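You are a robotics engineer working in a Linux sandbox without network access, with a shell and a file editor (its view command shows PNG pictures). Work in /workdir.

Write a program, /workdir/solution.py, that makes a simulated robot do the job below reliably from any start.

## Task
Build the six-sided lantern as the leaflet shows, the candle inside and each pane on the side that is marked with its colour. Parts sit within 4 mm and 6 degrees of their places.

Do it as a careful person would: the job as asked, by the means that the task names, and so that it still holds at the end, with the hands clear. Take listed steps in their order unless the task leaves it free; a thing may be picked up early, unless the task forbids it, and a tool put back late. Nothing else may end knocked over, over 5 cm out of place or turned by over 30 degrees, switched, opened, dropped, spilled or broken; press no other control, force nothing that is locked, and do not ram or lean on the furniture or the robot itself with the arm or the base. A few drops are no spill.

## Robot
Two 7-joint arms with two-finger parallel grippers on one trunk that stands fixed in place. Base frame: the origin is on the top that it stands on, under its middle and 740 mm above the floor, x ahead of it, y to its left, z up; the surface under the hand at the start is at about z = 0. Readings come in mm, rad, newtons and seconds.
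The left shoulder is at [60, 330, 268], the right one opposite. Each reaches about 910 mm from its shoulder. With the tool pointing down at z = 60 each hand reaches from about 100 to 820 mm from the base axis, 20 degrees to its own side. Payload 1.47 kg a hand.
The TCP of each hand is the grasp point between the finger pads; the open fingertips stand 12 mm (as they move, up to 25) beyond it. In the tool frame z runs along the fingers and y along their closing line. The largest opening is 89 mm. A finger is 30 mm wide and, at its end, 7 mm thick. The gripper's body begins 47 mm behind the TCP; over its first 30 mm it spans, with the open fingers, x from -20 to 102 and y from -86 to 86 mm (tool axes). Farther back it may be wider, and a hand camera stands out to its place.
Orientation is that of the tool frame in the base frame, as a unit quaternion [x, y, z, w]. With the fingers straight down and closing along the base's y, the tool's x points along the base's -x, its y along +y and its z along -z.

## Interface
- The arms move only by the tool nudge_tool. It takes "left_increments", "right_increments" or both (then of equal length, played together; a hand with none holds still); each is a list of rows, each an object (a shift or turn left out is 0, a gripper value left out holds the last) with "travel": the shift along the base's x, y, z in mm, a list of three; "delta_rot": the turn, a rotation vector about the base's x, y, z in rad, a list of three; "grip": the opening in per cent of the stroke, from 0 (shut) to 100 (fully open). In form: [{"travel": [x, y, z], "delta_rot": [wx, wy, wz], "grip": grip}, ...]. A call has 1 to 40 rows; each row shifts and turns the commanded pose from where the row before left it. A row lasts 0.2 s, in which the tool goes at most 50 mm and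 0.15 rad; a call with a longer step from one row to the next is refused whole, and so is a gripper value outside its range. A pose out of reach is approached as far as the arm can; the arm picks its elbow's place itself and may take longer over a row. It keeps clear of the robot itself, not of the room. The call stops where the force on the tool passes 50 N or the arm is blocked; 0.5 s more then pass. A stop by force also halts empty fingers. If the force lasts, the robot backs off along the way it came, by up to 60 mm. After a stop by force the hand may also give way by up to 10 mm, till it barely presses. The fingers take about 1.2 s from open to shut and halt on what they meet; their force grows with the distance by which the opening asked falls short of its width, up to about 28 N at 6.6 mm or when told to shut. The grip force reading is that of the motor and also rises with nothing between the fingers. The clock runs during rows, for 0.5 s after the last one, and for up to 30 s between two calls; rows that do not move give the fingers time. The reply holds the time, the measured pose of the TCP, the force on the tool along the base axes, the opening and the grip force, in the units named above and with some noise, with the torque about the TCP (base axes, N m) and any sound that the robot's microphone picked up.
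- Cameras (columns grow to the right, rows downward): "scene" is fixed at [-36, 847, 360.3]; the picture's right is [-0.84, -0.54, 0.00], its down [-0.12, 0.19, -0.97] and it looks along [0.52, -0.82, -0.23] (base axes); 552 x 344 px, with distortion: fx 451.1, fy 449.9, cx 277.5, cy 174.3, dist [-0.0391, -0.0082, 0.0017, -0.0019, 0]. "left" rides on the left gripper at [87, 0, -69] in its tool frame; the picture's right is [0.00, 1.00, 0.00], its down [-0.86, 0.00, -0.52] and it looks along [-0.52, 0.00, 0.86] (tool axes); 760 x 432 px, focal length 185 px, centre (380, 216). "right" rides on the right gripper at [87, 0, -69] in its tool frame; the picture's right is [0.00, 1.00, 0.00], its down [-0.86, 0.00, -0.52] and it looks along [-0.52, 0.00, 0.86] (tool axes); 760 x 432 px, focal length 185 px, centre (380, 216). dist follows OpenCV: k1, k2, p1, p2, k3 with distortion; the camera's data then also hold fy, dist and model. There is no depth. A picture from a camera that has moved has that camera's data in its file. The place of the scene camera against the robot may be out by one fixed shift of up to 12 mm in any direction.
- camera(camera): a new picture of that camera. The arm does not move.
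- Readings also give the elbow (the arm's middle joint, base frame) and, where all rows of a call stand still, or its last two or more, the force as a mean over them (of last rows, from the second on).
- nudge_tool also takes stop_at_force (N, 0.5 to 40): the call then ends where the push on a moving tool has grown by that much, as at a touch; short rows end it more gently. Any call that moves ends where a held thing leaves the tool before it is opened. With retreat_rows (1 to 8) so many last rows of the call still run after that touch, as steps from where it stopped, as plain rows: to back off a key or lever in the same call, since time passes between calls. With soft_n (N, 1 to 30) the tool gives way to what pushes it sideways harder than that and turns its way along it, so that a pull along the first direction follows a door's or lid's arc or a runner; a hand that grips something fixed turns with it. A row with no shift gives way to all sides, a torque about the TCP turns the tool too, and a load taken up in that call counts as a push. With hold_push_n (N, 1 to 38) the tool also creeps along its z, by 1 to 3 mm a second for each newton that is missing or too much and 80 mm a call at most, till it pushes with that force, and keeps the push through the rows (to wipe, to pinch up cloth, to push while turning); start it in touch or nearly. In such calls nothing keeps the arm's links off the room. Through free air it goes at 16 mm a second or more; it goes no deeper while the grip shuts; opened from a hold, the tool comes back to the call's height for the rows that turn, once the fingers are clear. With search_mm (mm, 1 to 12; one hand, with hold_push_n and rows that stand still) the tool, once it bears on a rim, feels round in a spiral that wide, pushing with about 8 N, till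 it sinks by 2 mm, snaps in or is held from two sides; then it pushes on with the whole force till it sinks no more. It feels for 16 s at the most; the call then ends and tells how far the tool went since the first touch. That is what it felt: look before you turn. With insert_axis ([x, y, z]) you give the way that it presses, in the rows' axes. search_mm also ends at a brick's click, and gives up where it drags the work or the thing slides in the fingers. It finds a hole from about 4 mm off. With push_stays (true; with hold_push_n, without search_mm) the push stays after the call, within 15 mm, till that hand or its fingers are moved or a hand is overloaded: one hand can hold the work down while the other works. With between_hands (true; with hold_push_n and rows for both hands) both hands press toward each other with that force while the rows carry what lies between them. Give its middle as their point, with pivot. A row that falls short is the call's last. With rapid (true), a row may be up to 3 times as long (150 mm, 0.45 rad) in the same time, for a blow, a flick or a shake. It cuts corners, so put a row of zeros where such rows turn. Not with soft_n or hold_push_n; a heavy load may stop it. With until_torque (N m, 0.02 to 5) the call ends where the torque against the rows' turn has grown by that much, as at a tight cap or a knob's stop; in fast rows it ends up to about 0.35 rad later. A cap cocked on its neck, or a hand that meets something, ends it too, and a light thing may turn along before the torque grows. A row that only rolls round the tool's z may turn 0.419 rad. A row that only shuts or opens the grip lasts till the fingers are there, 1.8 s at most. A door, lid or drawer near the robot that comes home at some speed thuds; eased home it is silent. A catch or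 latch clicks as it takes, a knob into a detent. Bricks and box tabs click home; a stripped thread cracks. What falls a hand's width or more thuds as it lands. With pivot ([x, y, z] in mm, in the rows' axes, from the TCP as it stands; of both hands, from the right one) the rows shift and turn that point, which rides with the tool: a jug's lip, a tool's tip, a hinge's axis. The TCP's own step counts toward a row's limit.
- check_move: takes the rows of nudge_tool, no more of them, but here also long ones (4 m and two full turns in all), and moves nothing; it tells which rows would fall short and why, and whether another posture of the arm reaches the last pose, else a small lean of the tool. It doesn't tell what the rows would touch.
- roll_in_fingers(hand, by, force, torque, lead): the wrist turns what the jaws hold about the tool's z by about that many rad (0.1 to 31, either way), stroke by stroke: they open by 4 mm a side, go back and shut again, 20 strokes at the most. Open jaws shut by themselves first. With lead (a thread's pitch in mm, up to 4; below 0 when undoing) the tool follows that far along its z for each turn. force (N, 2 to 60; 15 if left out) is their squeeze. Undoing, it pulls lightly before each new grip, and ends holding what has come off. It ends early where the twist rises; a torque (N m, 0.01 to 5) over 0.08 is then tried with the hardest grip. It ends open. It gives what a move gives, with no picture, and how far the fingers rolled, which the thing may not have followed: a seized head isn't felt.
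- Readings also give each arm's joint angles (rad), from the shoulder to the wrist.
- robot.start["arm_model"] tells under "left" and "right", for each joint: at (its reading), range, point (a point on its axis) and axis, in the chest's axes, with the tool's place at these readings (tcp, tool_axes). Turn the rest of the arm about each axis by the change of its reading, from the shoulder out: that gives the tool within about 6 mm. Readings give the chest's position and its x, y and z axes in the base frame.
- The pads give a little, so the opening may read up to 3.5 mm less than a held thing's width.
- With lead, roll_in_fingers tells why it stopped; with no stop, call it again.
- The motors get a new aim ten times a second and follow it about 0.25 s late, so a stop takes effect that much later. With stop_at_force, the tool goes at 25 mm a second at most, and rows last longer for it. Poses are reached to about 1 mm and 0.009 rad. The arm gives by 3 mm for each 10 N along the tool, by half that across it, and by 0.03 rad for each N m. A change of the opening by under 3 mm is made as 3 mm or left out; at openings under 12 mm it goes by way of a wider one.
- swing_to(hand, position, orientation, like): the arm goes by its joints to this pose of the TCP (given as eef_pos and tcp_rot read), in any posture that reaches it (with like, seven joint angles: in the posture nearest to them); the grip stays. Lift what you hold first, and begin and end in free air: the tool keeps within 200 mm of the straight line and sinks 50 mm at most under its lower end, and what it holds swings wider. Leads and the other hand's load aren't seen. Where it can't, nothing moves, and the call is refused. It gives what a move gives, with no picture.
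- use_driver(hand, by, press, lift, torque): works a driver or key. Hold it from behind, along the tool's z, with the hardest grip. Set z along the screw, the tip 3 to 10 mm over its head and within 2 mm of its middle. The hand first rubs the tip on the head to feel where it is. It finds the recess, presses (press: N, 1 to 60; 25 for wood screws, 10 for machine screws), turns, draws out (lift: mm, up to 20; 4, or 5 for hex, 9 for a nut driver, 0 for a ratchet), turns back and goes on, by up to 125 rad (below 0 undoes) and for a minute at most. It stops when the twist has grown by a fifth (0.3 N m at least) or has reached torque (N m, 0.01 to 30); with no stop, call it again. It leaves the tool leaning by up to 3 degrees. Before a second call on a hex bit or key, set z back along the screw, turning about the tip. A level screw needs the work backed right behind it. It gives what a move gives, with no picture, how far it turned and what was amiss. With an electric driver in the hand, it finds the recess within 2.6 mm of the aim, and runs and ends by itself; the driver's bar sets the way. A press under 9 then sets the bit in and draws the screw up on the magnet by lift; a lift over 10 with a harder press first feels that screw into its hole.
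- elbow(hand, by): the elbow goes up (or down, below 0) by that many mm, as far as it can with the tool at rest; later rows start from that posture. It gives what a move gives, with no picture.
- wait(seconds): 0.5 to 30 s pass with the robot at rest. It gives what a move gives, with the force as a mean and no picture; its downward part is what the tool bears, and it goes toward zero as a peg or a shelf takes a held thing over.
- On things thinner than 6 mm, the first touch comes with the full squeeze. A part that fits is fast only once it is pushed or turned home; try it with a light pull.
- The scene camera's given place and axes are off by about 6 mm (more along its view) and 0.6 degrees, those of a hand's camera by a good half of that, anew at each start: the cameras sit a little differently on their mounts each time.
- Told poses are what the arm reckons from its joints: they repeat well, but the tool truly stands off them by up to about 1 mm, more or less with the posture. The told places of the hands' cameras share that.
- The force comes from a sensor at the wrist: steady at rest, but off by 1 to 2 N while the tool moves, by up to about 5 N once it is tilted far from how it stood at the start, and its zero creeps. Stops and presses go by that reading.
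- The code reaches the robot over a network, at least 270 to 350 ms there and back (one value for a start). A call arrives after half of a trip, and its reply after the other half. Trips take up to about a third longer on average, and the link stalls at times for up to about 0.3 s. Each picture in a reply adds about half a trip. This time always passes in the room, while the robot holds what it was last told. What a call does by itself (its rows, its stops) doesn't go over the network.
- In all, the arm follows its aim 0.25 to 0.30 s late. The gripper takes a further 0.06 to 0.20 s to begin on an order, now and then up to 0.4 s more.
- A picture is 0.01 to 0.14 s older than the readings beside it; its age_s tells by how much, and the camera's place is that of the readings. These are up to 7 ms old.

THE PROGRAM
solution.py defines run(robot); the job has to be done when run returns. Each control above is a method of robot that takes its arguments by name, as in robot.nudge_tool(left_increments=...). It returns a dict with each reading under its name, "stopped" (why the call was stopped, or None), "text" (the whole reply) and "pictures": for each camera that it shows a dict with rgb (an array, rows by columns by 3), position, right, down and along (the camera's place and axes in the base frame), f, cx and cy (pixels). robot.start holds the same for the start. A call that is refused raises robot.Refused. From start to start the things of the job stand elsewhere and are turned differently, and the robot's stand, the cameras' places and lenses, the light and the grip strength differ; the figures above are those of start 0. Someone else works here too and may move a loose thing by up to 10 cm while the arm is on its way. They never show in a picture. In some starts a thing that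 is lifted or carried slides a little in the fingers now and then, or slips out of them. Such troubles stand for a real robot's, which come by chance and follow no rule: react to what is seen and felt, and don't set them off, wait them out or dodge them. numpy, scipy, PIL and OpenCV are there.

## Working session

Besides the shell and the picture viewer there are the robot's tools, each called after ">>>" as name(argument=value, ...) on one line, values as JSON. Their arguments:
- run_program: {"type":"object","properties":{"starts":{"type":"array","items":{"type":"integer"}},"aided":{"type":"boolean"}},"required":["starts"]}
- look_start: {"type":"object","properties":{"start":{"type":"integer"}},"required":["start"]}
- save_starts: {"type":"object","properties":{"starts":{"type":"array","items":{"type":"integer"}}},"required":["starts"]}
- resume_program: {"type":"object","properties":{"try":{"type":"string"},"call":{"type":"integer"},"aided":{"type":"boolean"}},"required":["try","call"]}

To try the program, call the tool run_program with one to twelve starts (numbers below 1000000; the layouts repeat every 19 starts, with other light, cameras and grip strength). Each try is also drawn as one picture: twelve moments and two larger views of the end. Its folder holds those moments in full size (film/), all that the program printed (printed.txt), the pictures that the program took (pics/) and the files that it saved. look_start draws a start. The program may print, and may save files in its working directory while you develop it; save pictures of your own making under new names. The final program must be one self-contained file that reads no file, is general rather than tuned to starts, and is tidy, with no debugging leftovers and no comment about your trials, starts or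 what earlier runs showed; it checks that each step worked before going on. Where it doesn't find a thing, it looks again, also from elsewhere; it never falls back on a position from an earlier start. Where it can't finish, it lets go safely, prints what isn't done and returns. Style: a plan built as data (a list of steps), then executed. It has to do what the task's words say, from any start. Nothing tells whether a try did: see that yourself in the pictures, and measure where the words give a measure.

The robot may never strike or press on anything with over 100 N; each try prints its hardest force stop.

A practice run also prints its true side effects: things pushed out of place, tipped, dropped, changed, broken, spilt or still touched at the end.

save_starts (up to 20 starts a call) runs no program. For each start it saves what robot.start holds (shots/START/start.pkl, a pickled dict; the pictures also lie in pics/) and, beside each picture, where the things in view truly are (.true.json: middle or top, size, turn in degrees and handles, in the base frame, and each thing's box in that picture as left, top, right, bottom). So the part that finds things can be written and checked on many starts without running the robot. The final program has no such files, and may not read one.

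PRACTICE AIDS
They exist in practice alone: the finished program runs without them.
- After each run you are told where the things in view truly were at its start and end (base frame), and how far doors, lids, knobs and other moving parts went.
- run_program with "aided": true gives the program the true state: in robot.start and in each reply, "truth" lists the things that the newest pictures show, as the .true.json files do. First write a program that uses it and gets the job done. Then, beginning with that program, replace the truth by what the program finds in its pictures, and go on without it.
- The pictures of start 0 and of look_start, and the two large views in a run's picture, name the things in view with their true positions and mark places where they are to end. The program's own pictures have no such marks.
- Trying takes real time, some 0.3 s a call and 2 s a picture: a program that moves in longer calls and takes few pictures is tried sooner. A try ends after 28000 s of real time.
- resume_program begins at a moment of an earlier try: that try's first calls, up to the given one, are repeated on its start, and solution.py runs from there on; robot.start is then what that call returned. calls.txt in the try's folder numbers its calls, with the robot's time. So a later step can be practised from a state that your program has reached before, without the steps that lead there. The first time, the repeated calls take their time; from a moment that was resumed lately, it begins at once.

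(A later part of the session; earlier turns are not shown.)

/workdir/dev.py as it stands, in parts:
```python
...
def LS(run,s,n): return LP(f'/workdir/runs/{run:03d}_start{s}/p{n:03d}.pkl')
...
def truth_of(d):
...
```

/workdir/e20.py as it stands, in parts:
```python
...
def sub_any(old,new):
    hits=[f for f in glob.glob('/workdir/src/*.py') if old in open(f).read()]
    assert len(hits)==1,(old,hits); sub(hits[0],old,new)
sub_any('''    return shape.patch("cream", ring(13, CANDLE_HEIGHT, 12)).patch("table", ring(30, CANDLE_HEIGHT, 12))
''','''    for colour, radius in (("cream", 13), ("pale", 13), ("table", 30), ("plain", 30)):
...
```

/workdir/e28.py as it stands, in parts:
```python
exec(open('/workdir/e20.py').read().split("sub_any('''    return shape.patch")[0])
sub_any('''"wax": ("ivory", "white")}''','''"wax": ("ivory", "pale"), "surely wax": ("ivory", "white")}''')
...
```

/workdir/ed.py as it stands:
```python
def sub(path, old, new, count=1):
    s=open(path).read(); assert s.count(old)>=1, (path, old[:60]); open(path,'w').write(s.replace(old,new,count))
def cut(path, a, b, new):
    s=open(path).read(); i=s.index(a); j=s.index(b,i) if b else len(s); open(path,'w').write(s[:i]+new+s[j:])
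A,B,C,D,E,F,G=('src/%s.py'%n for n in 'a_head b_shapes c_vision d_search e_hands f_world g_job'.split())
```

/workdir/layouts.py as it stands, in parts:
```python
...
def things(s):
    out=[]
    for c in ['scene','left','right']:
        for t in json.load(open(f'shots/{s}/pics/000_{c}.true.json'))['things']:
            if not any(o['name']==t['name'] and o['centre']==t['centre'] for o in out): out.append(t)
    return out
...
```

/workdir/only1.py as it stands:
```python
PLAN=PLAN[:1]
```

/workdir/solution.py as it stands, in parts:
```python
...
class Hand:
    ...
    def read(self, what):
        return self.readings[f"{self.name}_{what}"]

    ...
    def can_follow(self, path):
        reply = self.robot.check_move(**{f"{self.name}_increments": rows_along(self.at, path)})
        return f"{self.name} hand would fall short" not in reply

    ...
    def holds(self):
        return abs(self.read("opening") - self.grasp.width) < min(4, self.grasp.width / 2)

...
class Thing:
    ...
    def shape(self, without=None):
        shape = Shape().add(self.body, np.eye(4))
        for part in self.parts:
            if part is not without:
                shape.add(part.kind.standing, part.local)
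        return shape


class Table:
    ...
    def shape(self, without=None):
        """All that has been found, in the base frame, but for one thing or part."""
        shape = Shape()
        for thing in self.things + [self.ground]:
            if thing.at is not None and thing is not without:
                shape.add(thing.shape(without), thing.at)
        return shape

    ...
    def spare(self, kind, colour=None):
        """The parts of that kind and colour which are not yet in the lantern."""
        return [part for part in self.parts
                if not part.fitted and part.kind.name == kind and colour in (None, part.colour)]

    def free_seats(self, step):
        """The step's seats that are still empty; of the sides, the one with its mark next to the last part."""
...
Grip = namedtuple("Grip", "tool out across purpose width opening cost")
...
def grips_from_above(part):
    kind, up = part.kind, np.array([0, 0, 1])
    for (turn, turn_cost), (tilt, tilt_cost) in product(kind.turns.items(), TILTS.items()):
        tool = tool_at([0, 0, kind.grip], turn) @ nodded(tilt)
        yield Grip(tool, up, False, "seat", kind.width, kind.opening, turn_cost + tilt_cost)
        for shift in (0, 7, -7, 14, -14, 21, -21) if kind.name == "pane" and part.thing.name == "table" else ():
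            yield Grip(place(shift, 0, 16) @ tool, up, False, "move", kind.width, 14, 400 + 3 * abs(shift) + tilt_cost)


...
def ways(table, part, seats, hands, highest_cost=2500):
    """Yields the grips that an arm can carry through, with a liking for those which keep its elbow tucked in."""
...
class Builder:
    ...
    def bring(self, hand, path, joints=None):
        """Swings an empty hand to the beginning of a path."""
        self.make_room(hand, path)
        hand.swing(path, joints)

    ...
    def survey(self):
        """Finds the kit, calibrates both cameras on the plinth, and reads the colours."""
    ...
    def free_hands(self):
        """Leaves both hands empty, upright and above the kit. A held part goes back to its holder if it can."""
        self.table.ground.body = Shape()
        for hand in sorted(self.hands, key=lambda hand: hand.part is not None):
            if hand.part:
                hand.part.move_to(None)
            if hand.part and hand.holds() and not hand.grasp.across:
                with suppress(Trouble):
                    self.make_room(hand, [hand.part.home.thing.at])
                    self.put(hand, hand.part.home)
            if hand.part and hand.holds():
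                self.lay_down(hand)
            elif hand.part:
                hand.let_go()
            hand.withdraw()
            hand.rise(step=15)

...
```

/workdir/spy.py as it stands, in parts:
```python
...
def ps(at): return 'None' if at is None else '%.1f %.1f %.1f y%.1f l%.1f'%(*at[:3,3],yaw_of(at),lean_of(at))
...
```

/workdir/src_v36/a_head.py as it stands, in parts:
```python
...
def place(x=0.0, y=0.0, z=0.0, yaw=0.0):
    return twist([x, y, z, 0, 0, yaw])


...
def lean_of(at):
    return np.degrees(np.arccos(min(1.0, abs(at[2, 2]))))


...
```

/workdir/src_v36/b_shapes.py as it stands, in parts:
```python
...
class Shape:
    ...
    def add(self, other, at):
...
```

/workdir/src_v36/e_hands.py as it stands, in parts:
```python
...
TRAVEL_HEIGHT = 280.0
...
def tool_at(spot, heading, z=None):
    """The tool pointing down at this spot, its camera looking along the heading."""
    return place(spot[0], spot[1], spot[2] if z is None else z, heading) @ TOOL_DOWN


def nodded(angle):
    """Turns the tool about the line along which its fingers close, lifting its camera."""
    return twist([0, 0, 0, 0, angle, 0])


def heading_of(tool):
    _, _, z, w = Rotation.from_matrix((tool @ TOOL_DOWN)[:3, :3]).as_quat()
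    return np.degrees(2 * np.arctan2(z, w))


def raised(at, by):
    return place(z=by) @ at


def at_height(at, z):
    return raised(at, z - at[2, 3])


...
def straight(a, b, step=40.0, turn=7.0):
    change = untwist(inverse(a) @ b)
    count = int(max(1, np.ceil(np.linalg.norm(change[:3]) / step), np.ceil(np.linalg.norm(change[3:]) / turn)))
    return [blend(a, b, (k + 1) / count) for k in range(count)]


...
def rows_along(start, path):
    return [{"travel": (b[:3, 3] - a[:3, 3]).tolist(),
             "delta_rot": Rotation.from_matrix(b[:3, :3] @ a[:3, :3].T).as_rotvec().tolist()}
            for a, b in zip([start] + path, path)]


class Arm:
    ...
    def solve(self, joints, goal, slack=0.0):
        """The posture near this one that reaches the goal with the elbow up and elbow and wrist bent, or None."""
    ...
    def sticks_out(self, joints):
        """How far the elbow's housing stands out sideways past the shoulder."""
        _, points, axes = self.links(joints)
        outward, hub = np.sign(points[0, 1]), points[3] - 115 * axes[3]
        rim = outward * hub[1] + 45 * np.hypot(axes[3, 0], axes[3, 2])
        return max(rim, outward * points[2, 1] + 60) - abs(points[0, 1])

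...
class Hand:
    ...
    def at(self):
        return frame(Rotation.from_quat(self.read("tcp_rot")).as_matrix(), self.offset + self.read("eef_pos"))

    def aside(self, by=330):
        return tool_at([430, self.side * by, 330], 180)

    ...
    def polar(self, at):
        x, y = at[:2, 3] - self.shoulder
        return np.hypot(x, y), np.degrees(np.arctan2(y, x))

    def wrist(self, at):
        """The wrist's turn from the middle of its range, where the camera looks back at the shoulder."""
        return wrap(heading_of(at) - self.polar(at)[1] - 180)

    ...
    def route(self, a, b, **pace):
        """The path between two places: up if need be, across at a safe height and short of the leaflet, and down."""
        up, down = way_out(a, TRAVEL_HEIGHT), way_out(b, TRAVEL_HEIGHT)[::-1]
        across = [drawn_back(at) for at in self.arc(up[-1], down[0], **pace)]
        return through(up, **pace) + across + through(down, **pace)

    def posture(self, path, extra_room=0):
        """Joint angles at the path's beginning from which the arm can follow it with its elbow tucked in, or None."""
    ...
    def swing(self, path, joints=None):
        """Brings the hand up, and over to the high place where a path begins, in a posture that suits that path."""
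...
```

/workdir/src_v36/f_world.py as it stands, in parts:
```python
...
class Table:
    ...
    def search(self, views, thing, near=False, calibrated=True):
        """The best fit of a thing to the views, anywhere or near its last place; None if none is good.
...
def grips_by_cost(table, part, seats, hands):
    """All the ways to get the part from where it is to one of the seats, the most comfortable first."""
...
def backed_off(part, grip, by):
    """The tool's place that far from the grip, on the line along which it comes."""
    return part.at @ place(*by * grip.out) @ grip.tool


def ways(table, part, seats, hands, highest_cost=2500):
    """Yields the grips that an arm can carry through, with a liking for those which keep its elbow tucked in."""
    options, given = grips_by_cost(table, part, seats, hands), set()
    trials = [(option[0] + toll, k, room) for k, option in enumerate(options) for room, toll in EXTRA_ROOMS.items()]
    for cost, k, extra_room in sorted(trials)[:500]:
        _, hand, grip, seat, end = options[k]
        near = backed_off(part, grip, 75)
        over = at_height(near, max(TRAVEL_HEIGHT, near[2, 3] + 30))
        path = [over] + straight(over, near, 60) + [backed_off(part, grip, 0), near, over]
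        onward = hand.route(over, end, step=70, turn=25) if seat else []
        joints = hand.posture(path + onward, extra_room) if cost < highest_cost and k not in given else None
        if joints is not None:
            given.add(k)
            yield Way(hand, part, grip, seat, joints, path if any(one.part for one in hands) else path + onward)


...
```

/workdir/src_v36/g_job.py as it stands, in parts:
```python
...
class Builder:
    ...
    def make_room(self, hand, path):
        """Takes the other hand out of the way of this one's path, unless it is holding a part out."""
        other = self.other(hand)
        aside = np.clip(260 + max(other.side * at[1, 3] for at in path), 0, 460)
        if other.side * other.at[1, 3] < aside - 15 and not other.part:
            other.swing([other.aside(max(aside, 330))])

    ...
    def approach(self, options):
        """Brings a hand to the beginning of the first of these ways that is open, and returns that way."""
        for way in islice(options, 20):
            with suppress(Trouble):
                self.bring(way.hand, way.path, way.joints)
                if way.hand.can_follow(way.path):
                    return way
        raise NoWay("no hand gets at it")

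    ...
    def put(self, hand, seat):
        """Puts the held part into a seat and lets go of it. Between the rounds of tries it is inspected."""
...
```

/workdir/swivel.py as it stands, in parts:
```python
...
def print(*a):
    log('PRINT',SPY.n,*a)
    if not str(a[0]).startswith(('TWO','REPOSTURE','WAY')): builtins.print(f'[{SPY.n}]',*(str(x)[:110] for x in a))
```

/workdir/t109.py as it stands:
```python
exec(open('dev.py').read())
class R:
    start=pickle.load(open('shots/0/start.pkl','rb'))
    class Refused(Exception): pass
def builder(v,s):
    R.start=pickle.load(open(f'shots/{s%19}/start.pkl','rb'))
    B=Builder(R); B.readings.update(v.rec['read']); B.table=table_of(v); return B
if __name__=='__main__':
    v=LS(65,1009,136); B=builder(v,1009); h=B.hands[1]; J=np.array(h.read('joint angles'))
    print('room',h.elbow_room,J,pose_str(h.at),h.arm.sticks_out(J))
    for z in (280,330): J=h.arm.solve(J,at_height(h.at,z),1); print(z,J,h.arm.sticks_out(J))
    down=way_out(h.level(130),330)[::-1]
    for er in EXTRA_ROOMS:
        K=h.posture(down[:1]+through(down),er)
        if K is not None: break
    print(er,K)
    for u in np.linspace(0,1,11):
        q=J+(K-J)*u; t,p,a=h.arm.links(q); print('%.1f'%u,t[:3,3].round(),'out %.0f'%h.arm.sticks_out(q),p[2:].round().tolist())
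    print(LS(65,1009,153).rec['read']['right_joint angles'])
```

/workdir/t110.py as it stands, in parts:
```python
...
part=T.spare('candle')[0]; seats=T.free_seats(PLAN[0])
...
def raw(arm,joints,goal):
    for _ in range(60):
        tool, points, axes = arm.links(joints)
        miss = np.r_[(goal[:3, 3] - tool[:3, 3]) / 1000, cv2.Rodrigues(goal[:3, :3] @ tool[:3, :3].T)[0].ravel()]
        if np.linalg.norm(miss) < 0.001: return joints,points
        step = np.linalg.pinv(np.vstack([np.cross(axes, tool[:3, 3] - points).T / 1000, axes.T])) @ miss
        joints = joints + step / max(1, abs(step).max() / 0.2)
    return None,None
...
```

```bash
cd /workdir && export OMP_NUM_THREADS=1 && cat >> t110.py <<'E'
print('-----')
for c,hand,grip,seat,end in opts:
    near = backed_off(part, grip, 75)
    over = at_height(near, max(TRAVEL_HEIGHT, near[2, 3] + 30))
    path = [over] + straight(over, near, 60) + [backed_off(part, grip, 0), near, over]
    if hand.posture(path,300) is None: continue
    on=hand.route(over,end,step=70,turn=25)
    print('%.0f'%c,hand.name,'turn %.0f lean %.0f'%(heading_of(part.at@grip.tool),lean_of(grip.tool)),'wrist %.0f %.0f'%(hand.wrist(over),hand.wrist(end)),hand.posture(path+on,300) is not None, hand.posture(on[-6:],300) is not None)
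    J=hand.posture(path,300)
    for k,g in enumerate(path+on):
        J,P=raw(hand.arm,J,g)
        if J is None: print('   none at',g[:3,3]); break
        if k==4 or min(1.2 - abs(J[1]), J[3] - 0.7, J[5] - 0.4)<0 or np.hypot(*P[3,:2])<150: print('    ',k,g[:3,3].round(),J,P[3].round(),P[5].round(),'out %.0f'%hand.arm.sticks_out(J))
E
python t110.py | sed -n '/-----/,$p' | cut -c1-170
```

```text
-----
535 left turn 119 lean 30 wrist -3 -2 False False
     4 [118. 237.  42.] [ 1.02 -0.39  0.02  3.04 -0.01  1.02 -0.02] [ 26. 383. 559.] [145. 186. 294.] out 155
     15 [409. -71. 280.] [ 0.89  0.86 -0.07  0.61  0.03  2.2  -0.05] [225. 134. 420.] [ 442. -118.  532.] out -112
     16 [409. -71. 280.] [ 0.89  0.86 -0.07  0.61  0.03  2.2  -0.05] [225. 134. 420.] [ 442. -118.  532.] out -112
537 left turn 134 lean 30 wrist 12 13 False False
     4 [118. 237.  42.] [ 0.99 -0.4  -0.09  3.04  0.02  1.01  0.09] [ 28. 387. 558.] [163. 200. 293.] out 155
     15 [409. -71. 280.] [ 0.85  0.82 -0.12  0.68  0.18  2.16  0.18] [229. 146. 429.] [464. -94. 531.] out -102
     16 [409. -71. 280.] [ 0.85  0.82 -0.12  0.68  0.18  2.16  0.18] [229. 146. 429.] [464. -94. 531.] out -102
539 left turn 104 lean 30 wrist -18 -17 True True
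     4 [118. 237.  42.] [ 1.05 -0.41  0.13  3.05 -0.03  1.01 -0.14] [ 20. 386. 557.] [122. 178. 293.] out 161
601 left turn 119 lean 36 wrist -3 -2 False False
     4 [118. 237.  42.] [ 1.02 -0.25  0.02  2.96 -0.01  1.06 -0.02] [ 48. 347. 565.] [158. 163. 286.] out 121
   none at [409. -71. 280.]
603 left turn 134 lean 36 wrist 12 13 False False
     4 [118. 237.  42.] [ 0.99 -0.25 -0.09  2.96  0.04  1.06  0.07] [ 51. 352. 565.] [180. 180. 286.] out 121
   none at [409. -71. 280.]
617 left turn 149 lean 30 wrist 27 -17 True True
     4 [118. 237.  42.] [ 0.95 -0.43 -0.21  3.06  0.04  1.01  0.21] [ 25. 397. 556.] [177. 220. 293.] out 159
619 left turn 104 lean 36 wrist -18 -17 False False
     4 [118. 237.  42.] [ 1.05 -0.26  0.14  2.97 -0.06  1.06 -0.1 ] [ 41. 348. 564.] [131. 154. 286.] out 126
   none at [409. -71. 280.]
773 left turn 149 lean 36 wrist 27 -17 False False
     4 [118. 237.  42.] [ 0.96 -0.28 -0.21  2.98  0.09  1.05  0.16] [ 51. 362. 564.] [197. 204. 286.] out 126
   none at [409. -71. 280.]
798 left turn 89 lean 30 wrist -33 13 False False
     4 [118. 237.  42.] [ 1.08 -0.45  0.25  3.07 -0.05  1.   -0.27] [ 11. 395. 554.] [ 97. 177. 292.] out 172
     15 [409. -71. 280.] [0.8  0.82 0.02 0.68 0.09 2.15 0.22] [234. 150. 430.] [467. -92. 531.] out -93
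     16 [409. -71. 280.] [0.8  0.82 0.02 0.68 0.09 2.15 0.22] [234. 150. 430.] [467. -92. 531.] out -93
805 left turn 74 lean 30 wrist -48 -2 False False
     4 [118. 237.  42.] [ 1.45 -0.48 -0.05  3.11 -0.28  1.02 -0.23] [ 52. 420. 552.] [ 85. 185. 293.] out 196
     15 [409. -71. 280.] [ 0.98  0.87 -0.34  0.61  0.2   2.21 -0.13] [218. 127. 418.] [ 438. -122.  531.] out -127
     16 [409. -71. 280.] [ 0.98  0.87 -0.34  0.61  0.2   2.21 -0.13] [218. 127. 418.] [ 438. -122.  531.] out -127
890 left turn 89 lean 36 wrist -33 13 False False
     4 [118. 237.  42.] [ 1.08 -0.29  0.26  2.99 -0.1   1.04 -0.2 ] [ 31. 356. 563.] [102. 152. 285.] out 135
   none at [409. -71. 280.]
901 left turn 164 lean 30 wrist 42 -2 False False
     4 [118. 237.  42.] [ 0.92 -0.48 -0.33  3.1   0.04  1.    0.35] [ 18. 414. 550.] [184. 245. 291.] out 168
     15 [409. -71. 280.] [ 0.94  0.86 -0.22  0.61  0.12  2.2  -0.1 ] [221. 130. 419.] [ 440. -120.  531.] out -120
     16 [409. -71. 280.] [ 0.94  0.86 -0.22  0.61  0.12  2.2  -0.1 ] [221. 130. 419.] [ 440. -120.  531.] out -120
944 left turn 74 lean 36 wrist -48 -2 False False
     4 [118. 237.  42.] [ 1.1  -0.36  0.41  3.03 -0.11  1.02 -0.32] [ 16. 371. 559.] [ 71. 160. 284.] out 151
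   none at [409. -71. 280.]
1195 left turn 179 lean 36 wrist 57 13 False False
     4 [118. 237.  42.] [ 0.91 -0.41 -0.51  3.07  0.09  1.01  0.4 ] [ 34. 405. 555.] [207. 265. 283.] out 152
   none at [409. -71. 280.]
1260 left turn 164 lean 36 wrist 42 -2 False False
     4 [118. 237.  42.] [ 0.93 -0.33 -0.35  3.02  0.11  1.03  0.27] [ 46. 379. 561.] [206. 233. 285.] out 136
   none at [409. -71. 280.]
1451 left turn 59 lean 36 wrist -63 -17 False False
     4 [118. 237.  42.] [ 1.13 -0.45  0.58  3.09 -0.06  1.   -0.47] [ -4. 398. 550.] [ 42. 177. 281.] out 177
   none at [409. -71. 280.]
2201 left turn 194 lean 36 wrist 72 -17 False False
     4 [118. 237.  42.] [ 0.1  -0.45  0.32  3.11  0.54  1.1   0.19] [-25. 322. 553.] [197. 272. 285.] out 73
   none at [409. -71. 280.]
```

```bash
cd /workdir && export OMP_NUM_THREADS=1 && cat > e60.py <<'E'
exec(open('/workdir/e20.py').read().split("sub_any('''    return shape.patch")[0])
sub_any('''        yield Grip(tool, up, False, "seat", kind.width, kind.opening, turn_cost + tilt_cost)
''','''        yield Grip(tool, up, False, "seat", kind.width, kind.opening, turn_cost + tilt_cost)
        if not part.home.depth:
            yield Grip(tool, up, False, "move", kind.width, kind.opening, 600 + tilt_cost)
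''')
sub_any('''        """Leaves both hands empty, upright and above the kit. A held part goes back to its holder if it can."""''',
'''        """Leaves both hands empty, upright and above the kit. A held part goes back to its holder if it has one."""''')
sub_any('''            if hand.part and hand.holds() and not hand.grasp.across:
''','''            if hand.part and hand.holds() and hand.part.home.depth and not hand.grasp.across:
''')
E
python e60.py; cat > probe1.py <<'E'


def run0(robot):
    B=Builder(robot); B.survey(); T=B.table
    part=T.spare('candle')[0]; seats=T.free_seats(PLAN[0])
    print(ps(part.at))
    for way in islice(ways(T,part,seats,B.hands),16):
        B.bring(way.hand, way.path, way.joints)
        ok=way.hand.can_follow(way.path)
        print(ok,way.grip.purpose,way.hand.name,'turn %.0f lean %.0f'%(heading_of(way.path[0]),lean_of(way.path[0])),way.joints.round(2),way.hand.read('joint angles'))
E
cat mk.sh; cat only1.py; ./mk.sh probe1.py spy.py; tail -30 solution.py | head -5
```

```text
#!/bin/bash
cd /workdir; cat src/[a-y]_*.py > solution.py; for f in "$@"; do cat $f >> solution.py; done; python3 -c "import ast;ast.parse(open('solution.py').read())"; wc -l solution.py

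PLAN=PLAN[:1]
2136 solution.py
spy(Hand,'swing',lambda r,h,*a:'travel' in callers() and print('REPOSTURE',h.name,callers()))
MID=dict(post=62,pane=54,candle=34,roof=51); KEY=dict(post='post',pane='pane',candle='votive',roof='roof')
def versus(part,at):
    c=apply(at,[0,0,MID[part.kind.name]]); T=[t for t in SPY.truth or [] if t['name'].endswith(KEY[part.kind.name])]
    if not T: return f'{c.round()} lean {lean_of(at):.0f} yaw {yaw_of(at):.0f}'
```

```bash
cd /workdir && export OMP_NUM_THREADS=1 && cat > e61.py <<'E'
exec(open('/workdir/e20.py').read().split("sub_any('''    return shape.patch")[0])
sub_any('''        """Leaves both hands empty, upright and above the kit. A held part goes back to its holder if it has one."""''',
'''        """Leaves both hands empty, upright and above the kit. A held part goes back to its holder if it can."""''')
sub_any('''            if hand.part and hand.holds() and hand.part.home.depth and not hand.grasp.across:
                with suppress(Trouble):
                    self.make_room(hand, [hand.part.home.thing.at])
                    self.put(hand, hand.part.home)
''','''            if hand.part and hand.holds() and not hand.grasp.across:
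                with suppress(Trouble):
                    if hand.part.home.depth or hand.grasp.purpose == "seat":
                        self.make_room(hand, [hand.part.home.thing.at])
                        self.put(hand, hand.part.home)
''')
E
python e61.py; ./mk.sh probe1.py spy.py
```

```text
2137 solution.py
```

>>> run_program(starts=[1013], aided=true)

```text
start 1013: the program crashed; ended at 67 s after 31 calls; force stops 0; side effects: none; picture: runs/072_start1013/film.png
truly, at the start (base frame, mm): lantern plinth middle [409.0, -71.0, 11.0], turned 174.0 degrees; lantern post middle [284.0, 264.0, 70.0], turned -82.0 degrees; lantern post middle [292.0, 210.0, 70.0], turned -82.0 degrees; lantern post middle [301.0, 156.0, 70.0], turned -82.0 degrees; lantern post middle [344.0, 273.0, 70.0], turned -82.0 degrees; lantern post middle [352.0, 219.0, 70.0], turned -82.0 degrees; lantern post middle [360.0, 164.0, 70.0], turned -82.0 degrees; orange pane middle [265.0, -212.0, 62.0], turned -113.0 degrees; green pane middle [316.0, -233.0, 62.0], turned -113.0 degrees; blue pane middle [232.0, -289.0, 62.0], turned -113.0 degrees; orange pane middle [333.0, -332.0, 62.0], turned -113.0 degrees; green pane middle [363.0, -254.0, 62.0], turned -113.0 degrees; blue pane middle [283.0, -311.0, 62.0], turned -113.0 degrees; flameless votive middle [118.0, 237.0, 34.0], turned 164.0 degrees; lantern roof middle [567.0, 307.0, 51.0], turned -74.0 degrees; pane holder middle [297.0, -271.0, 12.0], turned -113.0 degrees
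truly, at the end (base frame, mm): lantern plinth middle [409.0, -71.0, 11.0], turned 174.0 degrees; lantern post middle [284.0, 264.0, 70.0], turned -82.0 degrees; lantern post middle [292.0, 210.0, 70.0], turned -82.0 degrees; lantern post middle [301.0, 156.0, 70.0], turned -82.0 degrees; lantern post middle [344.0, 273.0, 70.0], turned -82.0 degrees; lantern post middle [352.0, 219.0, 70.0], turned -82.0 degrees; lantern post middle [360.0, 164.0, 70.0], turned -82.0 degrees; orange pane middle [265.0, -212.0, 62.0], turned -113.0 degrees; green pane middle [316.0, -233.0, 62.0], turned -113.0 degrees; blue pane middle [232.0, -289.0, 62.0], turned -113.0 degrees; orange pane middle [333.0, -332.0, 62.0], turned -113.0 degrees; green pane middle [363.0, -254.0, 62.0], turned -113.0 degrees; blue pane middle [283.0, -311.0, 62.0], turned -113.0 degrees; flameless votive middle [118.0, 237.0, 34.0], turned 164.0 degrees; lantern roof middle [567.0, 307.0, 51.0], turned -74.0 degrees; leaflet middle [644.0, -83.0, 133.0], turned -81.0 degrees
[29] 116.7 242.9 0.0 y0.0 l0.0
Traceback (most recent call last):
  File "solution.py", line 985, in swing
    reply = self.robot.swing_to(hand=self.name, position=goal[:3, 3].tolist(), like=joints.tolist(),
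  File "solution.py", line 2070, in call
    try: r=getattr(s.r,name)(**kw)
           ~~~~~~~~~~~~~~~~~^^^^^^
Refused: it found no way there; nothing moved

During handling of the above exception, another exception occurred:

Traceback (most recent call last):
  File "solution.py", line 2135, in run
    try: run0(SPY)
         ~~~~^^^^^
  File "solution.py", line 2054, in run0
    B.bring(way.hand, way.path, way.joints)
    ~~~~~~~^^^^^^^^^^^^^^^^^^^^^^^^^^^^^^^^
  File "solution.py", line 1654, in bring
    hand.swing(path, joints)
    ~~~~~~~~~~^^^^^^^^^^^^^^
  File "solution.py", line 2090, in w
    r=f(*a,**k); t=text(r,*a,**k)
  File "solution.py", line 988, in swing
    raise Trouble(f"the {self.name} arm cannot swing there ({refusal})")
<run_path>.Trouble: the left arm cannot swing there (it found no way there; nothing moved)
```

```bash
cd /workdir && cat > probe1.py <<'E'


def run0(robot):
    B=Builder(robot); B.survey(); T=B.table
    part=T.spare('candle')[0]; seats=T.free_seats(PLAN[0])
    print(ps(part.at))
    for way in islice(ways(T,part,seats,B.hands),18):
        try:
            way.hand.swing([way.hand.aside()])
            B.bring(way.hand, way.path, way.joints)
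            ok=way.hand.can_follow(way.path)
        except Trouble as t: ok=str(t)[-50:]
        print(ok,way.grip.purpose,way.hand.name,'turn %.0f lean %.0f'%(heading_of(way.path[0]),lean_of(way.path[0])),way.joints.round(2),way.hand.read('joint angles'))
E
./mk.sh probe1.py spy.py
```

```text
2140 solution.py
```

>>> run_program(starts=[1013], aided=true)

```text
start 1013: the program ran to its end; ended at 98 s after 59 calls; force stops 0; side effects: none; picture: runs/073_start1013/film.png
truly, at the start (base frame, mm): lantern plinth middle [409.0, -71.0, 11.0], turned 174.0 degrees; lantern post middle [284.0, 264.0, 70.0], turned -82.0 degrees; lantern post middle [292.0, 210.0, 70.0], turned -82.0 degrees; lantern post middle [301.0, 156.0, 70.0], turned -82.0 degrees; lantern post middle [344.0, 273.0, 70.0], turned -82.0 degrees; lantern post middle [352.0, 219.0, 70.0], turned -82.0 degrees; lantern post middle [360.0, 164.0, 70.0], turned -82.0 degrees; orange pane middle [265.0, -212.0, 62.0], turned -113.0 degrees; green pane middle [316.0, -233.0, 62.0], turned -113.0 degrees; blue pane middle [232.0, -289.0, 62.0], turned -113.0 degrees; orange pane middle [333.0, -332.0, 62.0], turned -113.0 degrees; green pane middle [363.0, -254.0, 62.0], turned -113.0 degrees; blue pane middle [283.0, -311.0, 62.0], turned -113.0 degrees; flameless votive middle [118.0, 237.0, 34.0], turned 164.0 degrees; lantern roof middle [567.0, 307.0, 51.0], turned -74.0 degrees; pane holder middle [297.0, -271.0, 12.0], turned -113.0 degrees
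truly, at the end (base frame, mm): lantern plinth middle [409.0, -71.0, 11.0], turned 174.0 degrees; lantern post middle [284.0, 264.0, 70.0], turned -82.0 degrees; lantern post middle [292.0, 210.0, 70.0], turned -82.0 degrees; lantern post middle [301.0, 156.0, 70.0], turned -82.0 degrees; lantern post middle [344.0, 273.0, 70.0], turned -82.0 degrees; lantern post middle [352.0, 219.0, 70.0], turned -82.0 degrees; lantern post middle [360.0, 164.0, 70.0], turned -82.0 degrees; orange pane middle [265.0, -212.0, 62.0], turned -113.0 degrees; green pane middle [316.0, -233.0, 62.0], turned -113.0 degrees; blue pane middle [232.0, -289.0, 62.0], turned -113.0 degrees; orange pane middle [333.0, -332.0, 62.0], turned -113.0 degrees; green pane middle [363.0, -254.0, 62.0], turned -113.0 degrees; blue pane middle [283.0, -311.0, 62.0], turned -113.0 degrees; flameless votive middle [118.0, 237.0, 34.0], turned 164.0 degrees; lantern roof middle [567.0, 307.0, 51.0], turned -74.0 degrees; pane holder middle [297.0, -271.0, 12.0], turned -113.0 degrees
.93  0.31  2.56  0.2   2.02 -0.1 ] [0.276, -0.929, 0.304, 2.559, 0.194, 2.016, -0.093]
[34] swing there (it found no way there; nothing moved) move left turn 120 lean 30 [ 0.18 -1.05  0.54  2.55  0.16  2.01 -0.64] [0.002, -0.365, -0.005, 2.112, 0.003, 1.398, -0.002]
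[35] swing there (it found no way there; nothing moved) move left turn 135 lean 30 [ 0.14 -1.01  0.48  2.54  0.19  2.03 -0.43] [0.002, -0.367, -0.003, 2.114, 0.003, 1.396, -0.002]
[36] swing there (it found no way there; nothing moved) seat left turn 105 lean 30 [ 0.41 -1.03  0.5   2.56  0.1   1.97 -0.7 ] [0.002, -0.367, -0.003, 2.114, 0.003, 1.396, -0.002]
[37] swing there (it found no way there; nothing moved) move left turn 120 lean 36 [ 0.15 -0.97  0.61  2.52  0.14  2.04 -0.63] [0.002, -0.367, -0.003, 2.114, 0.003, 1.396, -0.002]
[38] swing there (it found no way there; nothing moved) move left turn 135 lean 36 [ 0.28 -0.85  0.43  2.52  0.15  2.04 -0.29] [0.002, -0.367, -0.003, 2.114, 0.003, 1.396, -0.002]
[39] swing there (it found no way there; nothing moved) move left turn 105 lean 36 [ 0.22 -1.05  0.66  2.53  0.11  2.01 -0.83] [0.002, -0.367, -0.003, 2.114, 0.003, 1.396, -0.002]
[42] CHECK left hand would fall short: row 5, 6 (row 5: the arm would meet the robot's body; short by 56.0 mm and 0.0 rad; another posture of the arm reaches the last pose)
[42] False move left turn 150 lean 30 [ 0.27 -0.93  0.31  2.56  0.2   2.02 -0.1 ] [0.276, -0.929, 0.3, 2.56, 0.194, 2.014, -0.094]
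[43] swing there (it found no way there; nothing moved) move left turn 105 lean 30 [ 0.41 -1.03  0.5   2.56  0.1   1.97 -0.7 ] [-0.009, -0.365, 0.005, 2.112, 0.005, 1.4, -0.002]
[46] CHECK left hand would fall short: row 5, 6 (row 5: the arm would meet the robot's body; short by 53.0 mm and 0.0 rad; another posture of the arm reaches the last pose)
[46] False move left turn 150 lean 36 [ 0.24 -0.84  0.34  2.53  0.19  2.05 -0.11] [0.253, -0.833, 0.328, 2.534, 0.187, 2.042, -0.093]
[47] swing there (it found no way there; nothing moved) move left turn 90 lean 36 [ 0.46 -1.03  0.61  2.56  0.04  1.96 -0.87] [0.0, -0.367, -0.002, 2.115, 0.003, 1.396, -0.003]
[48] swing there (it found no way there; nothing moved) move left turn 165 lean 30 [ 0.24 -0.95  0.22  2.58  0.23  2.02  0.11] [0.0, -0.372, 0.0, 2.121, 0.002, 1.391, -0.002]
[49] swing there (it found no way there; nothing moved) move left turn 165 lean 36 [ 0.21 -0.85  0.24  2.56  0.23  2.05  0.09] [0.0, -0.372, 0.0, 2.121, 0.002, 1.391, -0.002]
time 97.3 cpu 14
```

```bash
cd /workdir && cat > probe1.py <<'E'


def run0(robot):
    import re
    B=Builder(robot); h=B.hands[0]; B.hands[1].swing([B.hands[1].aside()])
    for tilt,turn,sw in product((-30,-36),(105,122,140),(0.4,0,-0.4)):
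        g=tool_at([118,237,42],turn)@nodded(tilt)
        over=at_height(g,280); out=place(yaw=h.polar(g)[1])[:3,0]
        far=place(*120*out)@over
        az,wr=np.radians([h.polar(far)[1],h.wrist(far)])
        J=h.arm.solve(np.array([-az+sw,0,-sw,1.9,0,1.25,wr]),far)
        if J is None: print(tilt,turn,sw,'none'); continue
        try: h.swing([far],J)
        except Trouble as t: print(tilt,turn,sw,'refused'); continue
        res=[]
        for path in (straight(far,over,20)+straight(over,g,20),straight(far,raised(g,75),20)+straight(raised(g,75),g,15)):
            t=SPY.r.check_move(left_increments=rows_along(h.at,path))['text']
            m=re.search(r'short: row (\d+)',t)
            K=J; o=0
            for p in path:
                K=h.arm.solve(K,p,0.3) if K is not None else None
                o=max(o,h.arm.sticks_out(K)) if K is not None else o
            res.append(('ok' if not m else path[int(m[1])-1][:3,3].round().tolist(),round(o),None if K is None else K.round(2).tolist()[:4]))
        print(tilt,turn,sw,*res)
E
./mk.sh probe1.py spy.py
```

```text
2151 solution.py
```

>>> run_program(starts=[1013], aided=true)

```text
start 1013: the program ran to its end; ended at 49 s after 56 calls; force stops 0; side effects: none; picture: runs/074_start1013/film.png
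truly, at the start (base frame, mm): lantern plinth middle [409.0, -71.0, 11.0], turned 174.0 degrees; lantern post middle [284.0, 264.0, 70.0], turned -82.0 degrees; lantern post middle [292.0, 210.0, 70.0], turned -82.0 degrees; lantern post middle [301.0, 156.0, 70.0], turned -82.0 degrees; lantern post middle [344.0, 273.0, 70.0], turned -82.0 degrees; lantern post middle [352.0, 219.0, 70.0], turned -82.0 degrees; lantern post middle [360.0, 164.0, 70.0], turned -82.0 degrees; orange pane middle [265.0, -212.0, 62.0], turned -113.0 degrees; green pane middle [316.0, -233.0, 62.0], turned -113.0 degrees; blue pane middle [232.0, -289.0, 62.0], turned -113.0 degrees; orange pane middle [333.0, -332.0, 62.0], turned -113.0 degrees; green pane middle [363.0, -254.0, 62.0], turned -113.0 degrees; blue pane middle [283.0, -311.0, 62.0], turned -113.0 degrees; flameless votive middle [118.0, 237.0, 34.0], turned 164.0 degrees; lantern roof middle [567.0, 307.0, 51.0], turned -74.0 degrees; pane holder middle [297.0, -271.0, 12.0], turned -113.0 degrees
truly, at the end (base frame, mm): lantern plinth middle [409.0, -71.0, 11.0], turned 174.0 degrees; lantern post middle [284.0, 264.0, 70.0], turned -82.0 degrees; lantern post middle [292.0, 210.0, 70.0], turned -82.0 degrees; lantern post middle [301.0, 156.0, 70.0], turned -82.0 degrees; lantern post middle [344.0, 273.0, 70.0], turned -82.0 degrees; lantern post middle [352.0, 219.0, 70.0], turned -82.0 degrees; lantern post middle [360.0, 164.0, 70.0], turned -82.0 degrees; orange pane middle [265.0, -212.0, 62.0], turned -113.0 degrees; green pane middle [316.0, -233.0, 62.0], turned -113.0 degrees; blue pane middle [232.0, -289.0, 62.0], turned -113.0 degrees; orange pane middle [333.0, -332.0, 62.0], turned -113.0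 degrees; green pane middle [363.0, -254.0, 62.0], turned -113.0 degrees; blue pane middle [283.0, -311.0, 62.0], turned -113.0 degrees; flameless votive middle [118.0, 237.0, 34.0], turned 164.0 degrees; lantern roof middle [567.0, 307.0, 51.0], turned -74.0 degrees; post holder middle [322.0, 214.0, 11.0], turned -82.0 degrees
[3] -30 105 0.4 ('ok', 283, [1.43, -0.42, -0.33, 3.04]) ('ok', 252, [1.43, -0.42, -0.33, 3.05])
[4] -30 105 0 ('ok', 256, [1.07, -0.4, 0.11, 3.05]) ('ok', 229, [1.08, -0.4, 0.09, 3.05])
[5] -30 105 -0.4 ('ok', 217, [0.71, -0.45, 0.55, 3.05]) ('ok', 202, [0.73, -0.45, 0.52, 3.05])
[6] -30 122 0.4 ('ok', 281, [1.38, -0.42, -0.44, 3.04]) ('ok', 249, [1.36, -0.42, -0.43, 3.04])
[7] -30 122 0 ('ok', 246, [1.01, -0.39, -0.0, 3.04]) ('ok', 219, [1.01, -0.39, -0.0, 3.04])
[8] -30 122 -0.4 ('ok', 200, [0.65, -0.42, 0.44, 3.04]) ('ok', 184, [0.66, -0.42, 0.43, 3.04])
[9] -30 140 0.4 ('ok', 283, [1.31, -0.46, -0.56, 3.05]) ('ok', 251, [1.29, -0.45, -0.53, 3.05])
[10] -30 140 0 ('ok', 240, [0.96, -0.41, -0.11, 3.05]) ('ok', 213, [0.94, -0.41, -0.1, 3.05])
[11] -30 140 -0.4 ('ok', 186, [0.59, -0.42, 0.33, 3.05]) ('ok', 171, [0.6, -0.42, 0.33, 3.05])
[12] -36 105 0.4 ('ok', 262, [1.47, -0.27, -0.33, 2.96]) ('ok', 217, [1.46, -0.27, -0.33, 2.96])
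[13] -36 105 0 ('ok', 238, [1.07, -0.26, 0.11, 2.97]) ('ok', 198, [1.08, -0.26, 0.1, 2.97])
[14] -36 105 -0.4 ('ok', 202, [0.67, -0.3, 0.56, 2.97]) ('ok', 175, [0.7, -0.29, 0.53, 2.97])
[15] -36 122 0.4 ('ok', 260, [1.41, -0.27, -0.44, 2.96]) ('ok', 215, [1.4, -0.27, -0.43, 2.96])
[16] -36 122 0 ('ok', 227, [1.01, -0.25, -0.0, 2.96]) ('ok', 188, [1.01, -0.25, -0.0, 2.96])
[17] -36 122 -0.4 ('ok', 184, [0.61, -0.27, 0.44, 2.96]) ('ok', 159, [0.63, -0.27, 0.43, 2.96])
[18] -36 140 0.4 ('ok', 264, [1.35, -0.3, -0.57, 2.97]) ('ok', 219, [1.33, -0.29, -0.54, 2.97])
[19] -36 140 0 ('ok', 221, [0.95, -0.26, -0.12, 2.97]) ('ok', 184, [0.94, -0.26, -0.1, 2.97])
[20] -36 140 -0.4 ('ok', 170, [0.56, -0.27, 0.32, 2.96]) ('ok', 147, [0.56, -0.27, 0.32, 2.96])
time 47.9 cpu 1
```

```bash
cd /workdir && cat runs/074_start1013/printed.txt | cut -c1-200
```

```text
[3] -30 105 0.4 ('ok', 283, [1.43, -0.42, -0.33, 3.04]) ('ok', 252, [1.43, -0.42, -0.33, 3.05])
[4] -30 105 0 ('ok', 256, [1.07, -0.4, 0.11, 3.05]) ('ok', 229, [1.08, -0.4, 0.09, 3.05])
[5] -30 105 -0.4 ('ok', 217, [0.71, -0.45, 0.55, 3.05]) ('ok', 202, [0.73, -0.45, 0.52, 3.05])
[6] -30 122 0.4 ('ok', 281, [1.38, -0.42, -0.44, 3.04]) ('ok', 249, [1.36, -0.42, -0.43, 3.04])
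[7] -30 122 0 ('ok', 246, [1.01, -0.39, -0.0, 3.04]) ('ok', 219, [1.01, -0.39, -0.0, 3.04])
[8] -30 122 -0.4 ('ok', 200, [0.65, -0.42, 0.44, 3.04]) ('ok', 184, [0.66, -0.42, 0.43, 3.04])
[9] -30 140 0.4 ('ok', 283, [1.31, -0.46, -0.56, 3.05]) ('ok', 251, [1.29, -0.45, -0.53, 3.05])
[10] -30 140 0 ('ok', 240, [0.96, -0.41, -0.11, 3.05]) ('ok', 213, [0.94, -0.41, -0.1, 3.05])
[11] -30 140 -0.4 ('ok', 186, [0.59, -0.42, 0.33, 3.05]) ('ok', 171, [0.6, -0.42, 0.33, 3.05])
[12] -36 105 0.4 ('ok', 262, [1.47, -0.27, -0.33, 2.96]) ('ok', 217, [1.46, -0.27, -0.33, 2.96])
[13] -36 105 0 ('ok', 238, [1.07, -0.26, 0.11, 2.97]) ('ok', 198, [1.08, -0.26, 0.1, 2.97])
[14] -36 105 -0.4 ('ok', 202, [0.67, -0.3, 0.56, 2.97]) ('ok', 175, [0.7, -0.29, 0.53, 2.97])
[15] -36 122 0.4 ('ok', 260, [1.41, -0.27, -0.44, 2.96]) ('ok', 215, [1.4, -0.27, -0.43, 2.96])
[16] -36 122 0 ('ok', 227, [1.01, -0.25, -0.0, 2.96]) ('ok', 188, [1.01, -0.25, -0.0, 2.96])
[17] -36 122 -0.4 ('ok', 184, [0.61, -0.27, 0.44, 2.96]) ('ok', 159, [0.63, -0.27, 0.43, 2.96])
[18] -36 140 0.4 ('ok', 264, [1.35, -0.3, -0.57, 2.97]) ('ok', 219, [1.33, -0.29, -0.54, 2.97])
[19] -36 140 0 ('ok', 221, [0.95, -0.26, -0.12, 2.97]) ('ok', 184, [0.94, -0.26, -0.1, 2.97])
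[20] -36 140 -0.4 ('ok', 170, [0.56, -0.27, 0.32, 2.96]) ('ok', 147, [0.56, -0.27, 0.32, 2.96])
time 47.9 cpu 1
```

```bash
cd /workdir && export OMP_NUM_THREADS=1 && cat > e62.py <<'E'
exec(open('/workdir/e20.py').read().split("sub_any('''    return shape.patch")[0])
sub_any('''    options, given = grips_by_cost(table, part, seats, hands), set()
''','''    options, given = grips_by_cost(table, part, seats, hands), {}
''')
sub_any('''        joints = hand.posture(path + onward, extra_room) if cost < highest_cost and k not in given else None
        if joints is not None:
            given.add(k)
''','''        joints = hand.posture(path + onward, extra_room) if cost < highest_cost else None
        if joints is not None and not np.array_equal(joints, given.get(k)):
            given[k] = joints
''')
sub_any('''    """Yields the grips that an arm can carry through, with a liking for those which keep its elbow tucked in."""''',
'''    """Yields grips with postures that carry them through, with a liking for those which keep the elbow tucked in."""''')
sub_any('islice(options, 20)','islice(options, 40)')
E
python e62.py; cat > t111.py <<'E'
exec(open('t109.py').read().split("if __name__")[0])
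import time
v=LS(70,1013,29); B=builder(v,1013); T=B.table
for h in B.hands: h.elbow_room=130
tr=truth_of('runs/070_start1013')
for th,k in zip(T.things,('plinth','roof','posts','panes','candle')): th.at=tr[k]
for xy in ((116.7,242.9),(118,237),(105,245),(90,220),(150,280)):
    T.things[4].at=place(*xy)
    part=T.spare('candle')[0]; seats=T.free_seats(PLAN[0]); t=time.time()
    print(xy)
    for w in islice(ways(T,part,seats,B.hands),40):
        h=w.hand; print('  %.1fs'%(time.time()-t),w.grip.purpose,h.name,'%.0f %.0f'%(heading_of(w.path[0]),lean_of(w.path[0])),'swivel %.2f'%(w.joints[0]+np.radians(h.polar(w.path[0])[1])),'out %.0f'%h.arm.sticks_out(w.joints),end=';')
    print()
E
python t111.py | fold -w 200
```

```text
(116.7, 242.9)
  1.0s move left 120 30 swivel -0.80 out 108;  1.0s move left 135 30 swivel -0.85 out 96;  1.3s move left 120 36 swivel -0.83 out 99;  1.5s move left 135 36 swivel -0.71 out 122;  1.6s move left 120 3
0 swivel -0.64 out 145;  1.6s move left 135 30 swivel -0.68 out 133;  1.8s move left 120 36 swivel -0.36 out 185;  1.8s move left 105 36 swivel -0.77 out 117;  2.1s move left 135 36 swivel -0.41 out 1
74;  2.1s move left 105 30 swivel -0.58 out 161;  2.2s move left 150 30 swivel -0.72 out 124;  2.3s move left 150 36 swivel -0.75 out 112;  2.6s move left 105 36 swivel -0.60 out 153;  2.7s move left 
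150 30 swivel -0.43 out 182;  2.9s move left 150 36 swivel -0.45 out 168;  3.1s seat left 165 30 swivel -0.46 out 178;  3.4s move left 90 36 swivel -0.53 out 174;  3.5s move left 165 30 swivel -0.75 o
ut 118;  3.5s move left 165 36 swivel -0.78 out 106;  3.7s move left 165 30 swivel -0.46 out 178;  3.8s seat left 120 30 swivel 0.01 out 247;  3.9s move left 165 36 swivel -0.49 out 164;  4.5s move le
ft 120 30 swivel 0.01 out 247;  4.5s move left 135 30 swivel -0.04 out 243;  4.7s move left 120 36 swivel 0.01 out 230;  4.9s move left 135 36 swivel -0.04 out 226;  5.0s seat left 75 30 swivel 0.91 o
ut 292;  5.1s move left 105 30 swivel 0.05 out 255;
(118, 237)
  1.3s move left 120 30 swivel -0.82 out 109;  1.3s move left 135 30 swivel -0.86 out 97;  1.6s move left 120 36 swivel -0.85 out 99;  1.6s move left 135 36 swivel -0.72 out 122;  1.6s move left 105 3
6 swivel -0.79 out 117;  1.8s move left 150 30 swivel -0.73 out 125;  2.1s move left 120 30 swivel -0.65 out 146;  2.1s move left 135 30 swivel -0.69 out 134;  2.2s move left 105 30 swivel -0.59 out 1
61;  2.5s move left 150 36 swivel -0.76 out 114;  2.5s move left 120 36 swivel -0.36 out 184;  2.5s move left 135 36 swivel -0.41 out 174;  2.5s move left 105 36 swivel -0.61 out 152;  2.5s seat left 
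165 30 swivel -0.47 out 180;  2.5s move left 150 30 swivel -0.44 out 183;  2.7s move left 150 36 swivel -0.46 out 168;  2.8s move left 165 30 swivel -0.75 out 121;  2.9s move left 90 36 swivel -0.54 o
ut 173;  3.1s move left 165 30 swivel -0.47 out 180;  3.3s move left 165 36 swivel -0.79 out 109;  3.3s move left 180 36 swivel -0.80 out 107;  3.5s move left 165 36 swivel -0.49 out 166;  3.5s move l
eft 180 36 swivel -0.52 out 167;  3.8s seat left 120 30 swivel 0.01 out 246;  4.7s move left 120 30 swivel 0.01 out 246;  4.7s move left 135 30 swivel -0.04 out 242;  4.7s move left 105 30 swivel 0.05
 out 253;  4.8s seat left 75 30 swivel 0.47 out 293;  5.0s move left 120 36 swivel 0.01 out 228;  5.0s move left 135 36 swivel -0.05 out 224;  5.0s move left 105 36 swivel 0.06 out 236;  5.1s seat lef
t 165 30 swivel -0.12 out 244;  5.1s move left 150 30 swivel -0.08 out 241;
(105, 245)
  0.9s move left 120 36 swivel -0.84 out 119;  1.2s move left 120 30 swivel -0.65 out 165;  1.3s move left 120 36 swivel -0.67 out 153;  1.4s move left 135 30 swivel -0.85 out 118;  1.5s move left 135
 36 swivel -0.89 out 106;  1.6s move left 105 30 swivel -0.76 out 145;  1.7s move left 135 30 swivel -0.69 out 153;  1.7s move left 135 36 swivel -0.72 out 140;  1.8s move left 105 36 swivel -0.61 out
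 170;  1.8s move left 90 36 swivel -0.71 out 158;  2.1s move left 150 30 swivel -0.88 out 109;  2.2s move left 150 36 swivel -0.92 out 97;  2.3s move left 150 30 swivel -0.73 out 145;  2.4s seat left 
120 30 swivel -0.01 out 261;  2.4s move left 150 36 swivel -0.46 out 186;  3.0s move left 120 30 swivel -0.01 out 261;  3.2s move left 120 36 swivel -0.01 out 243;
(90, 220)
  3.0s move left 105 30 swivel -0.83 out 174;  3.0s move left 120 30 swivel -0.87 out 162;  3.1s move left 135 30 swivel -0.74 out 184;  3.1s move left 105 36 swivel -0.68 out 188;  3.1s move left 120
 36 swivel -0.73 out 176;  3.1s move left 90 36 swivel -0.80 out 179;  3.4s move left 135 36 swivel -0.77 out 168;  3.5s move left 150 30 swivel -0.76 out 182;  3.7s move left 150 36 swivel -0.79 out 
166;  4.2s move left 165 36 swivel -0.80 out 168;  5.0s seat left 120 30 swivel -0.04 out 266;  5.2s seat left 75 30 swivel 0.09 out 280;  6.7s move left 105 30 swivel 0.00 out 267;  6.7s move left 12
0 30 swivel -0.04 out 266;  6.7s move left 90 30 swivel 0.04 out 272;  6.7s move left 135 30 swivel -0.09 out 270;  6.8s move left 75 30 swivel 0.09 out 280;  6.8s move left 105 36 swivel 0.00 out 246
;  6.8s move left 120 36 swivel -0.05 out 246;  6.8s move left 90 36 swivel 0.05 out 251;  7.0s move left 135 36 swivel -0.10 out 250;  7.0s move left 75 36 swivel 0.10 out 261;
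(150, 280)
  1.3s move left 135 30 swivel -0.30 out 108;  1.4s move left 135 36 swivel -0.31 out 103;  1.5s move left 135 30 swivel 0.05 out 179;  1.5s move left 135 36 swivel 0.06 out 169;  1.9s move left 120 3
0 swivel -0.53 out 54;  2.3s move left 120 30 swivel -0.25 out 122;  2.4s move left 120 36 swivel -0.25 out 119;  2.6s move left 120 36 swivel 0.11 out 183;  2.8s move left 105 36 swivel -0.46 out 73;
  3.0s move left 195 30 swivel -0.75 out 2;  3.4s move left 195 36 swivel -0.49 out 63;  3.4s move left 105 36 swivel -0.19 out 136;  3.6s move left 150 30 swivel -0.35 out 95;
```

```bash
cd /workdir && ./mk.sh spy.py only1.py
```

```text
2129 solution.py
```

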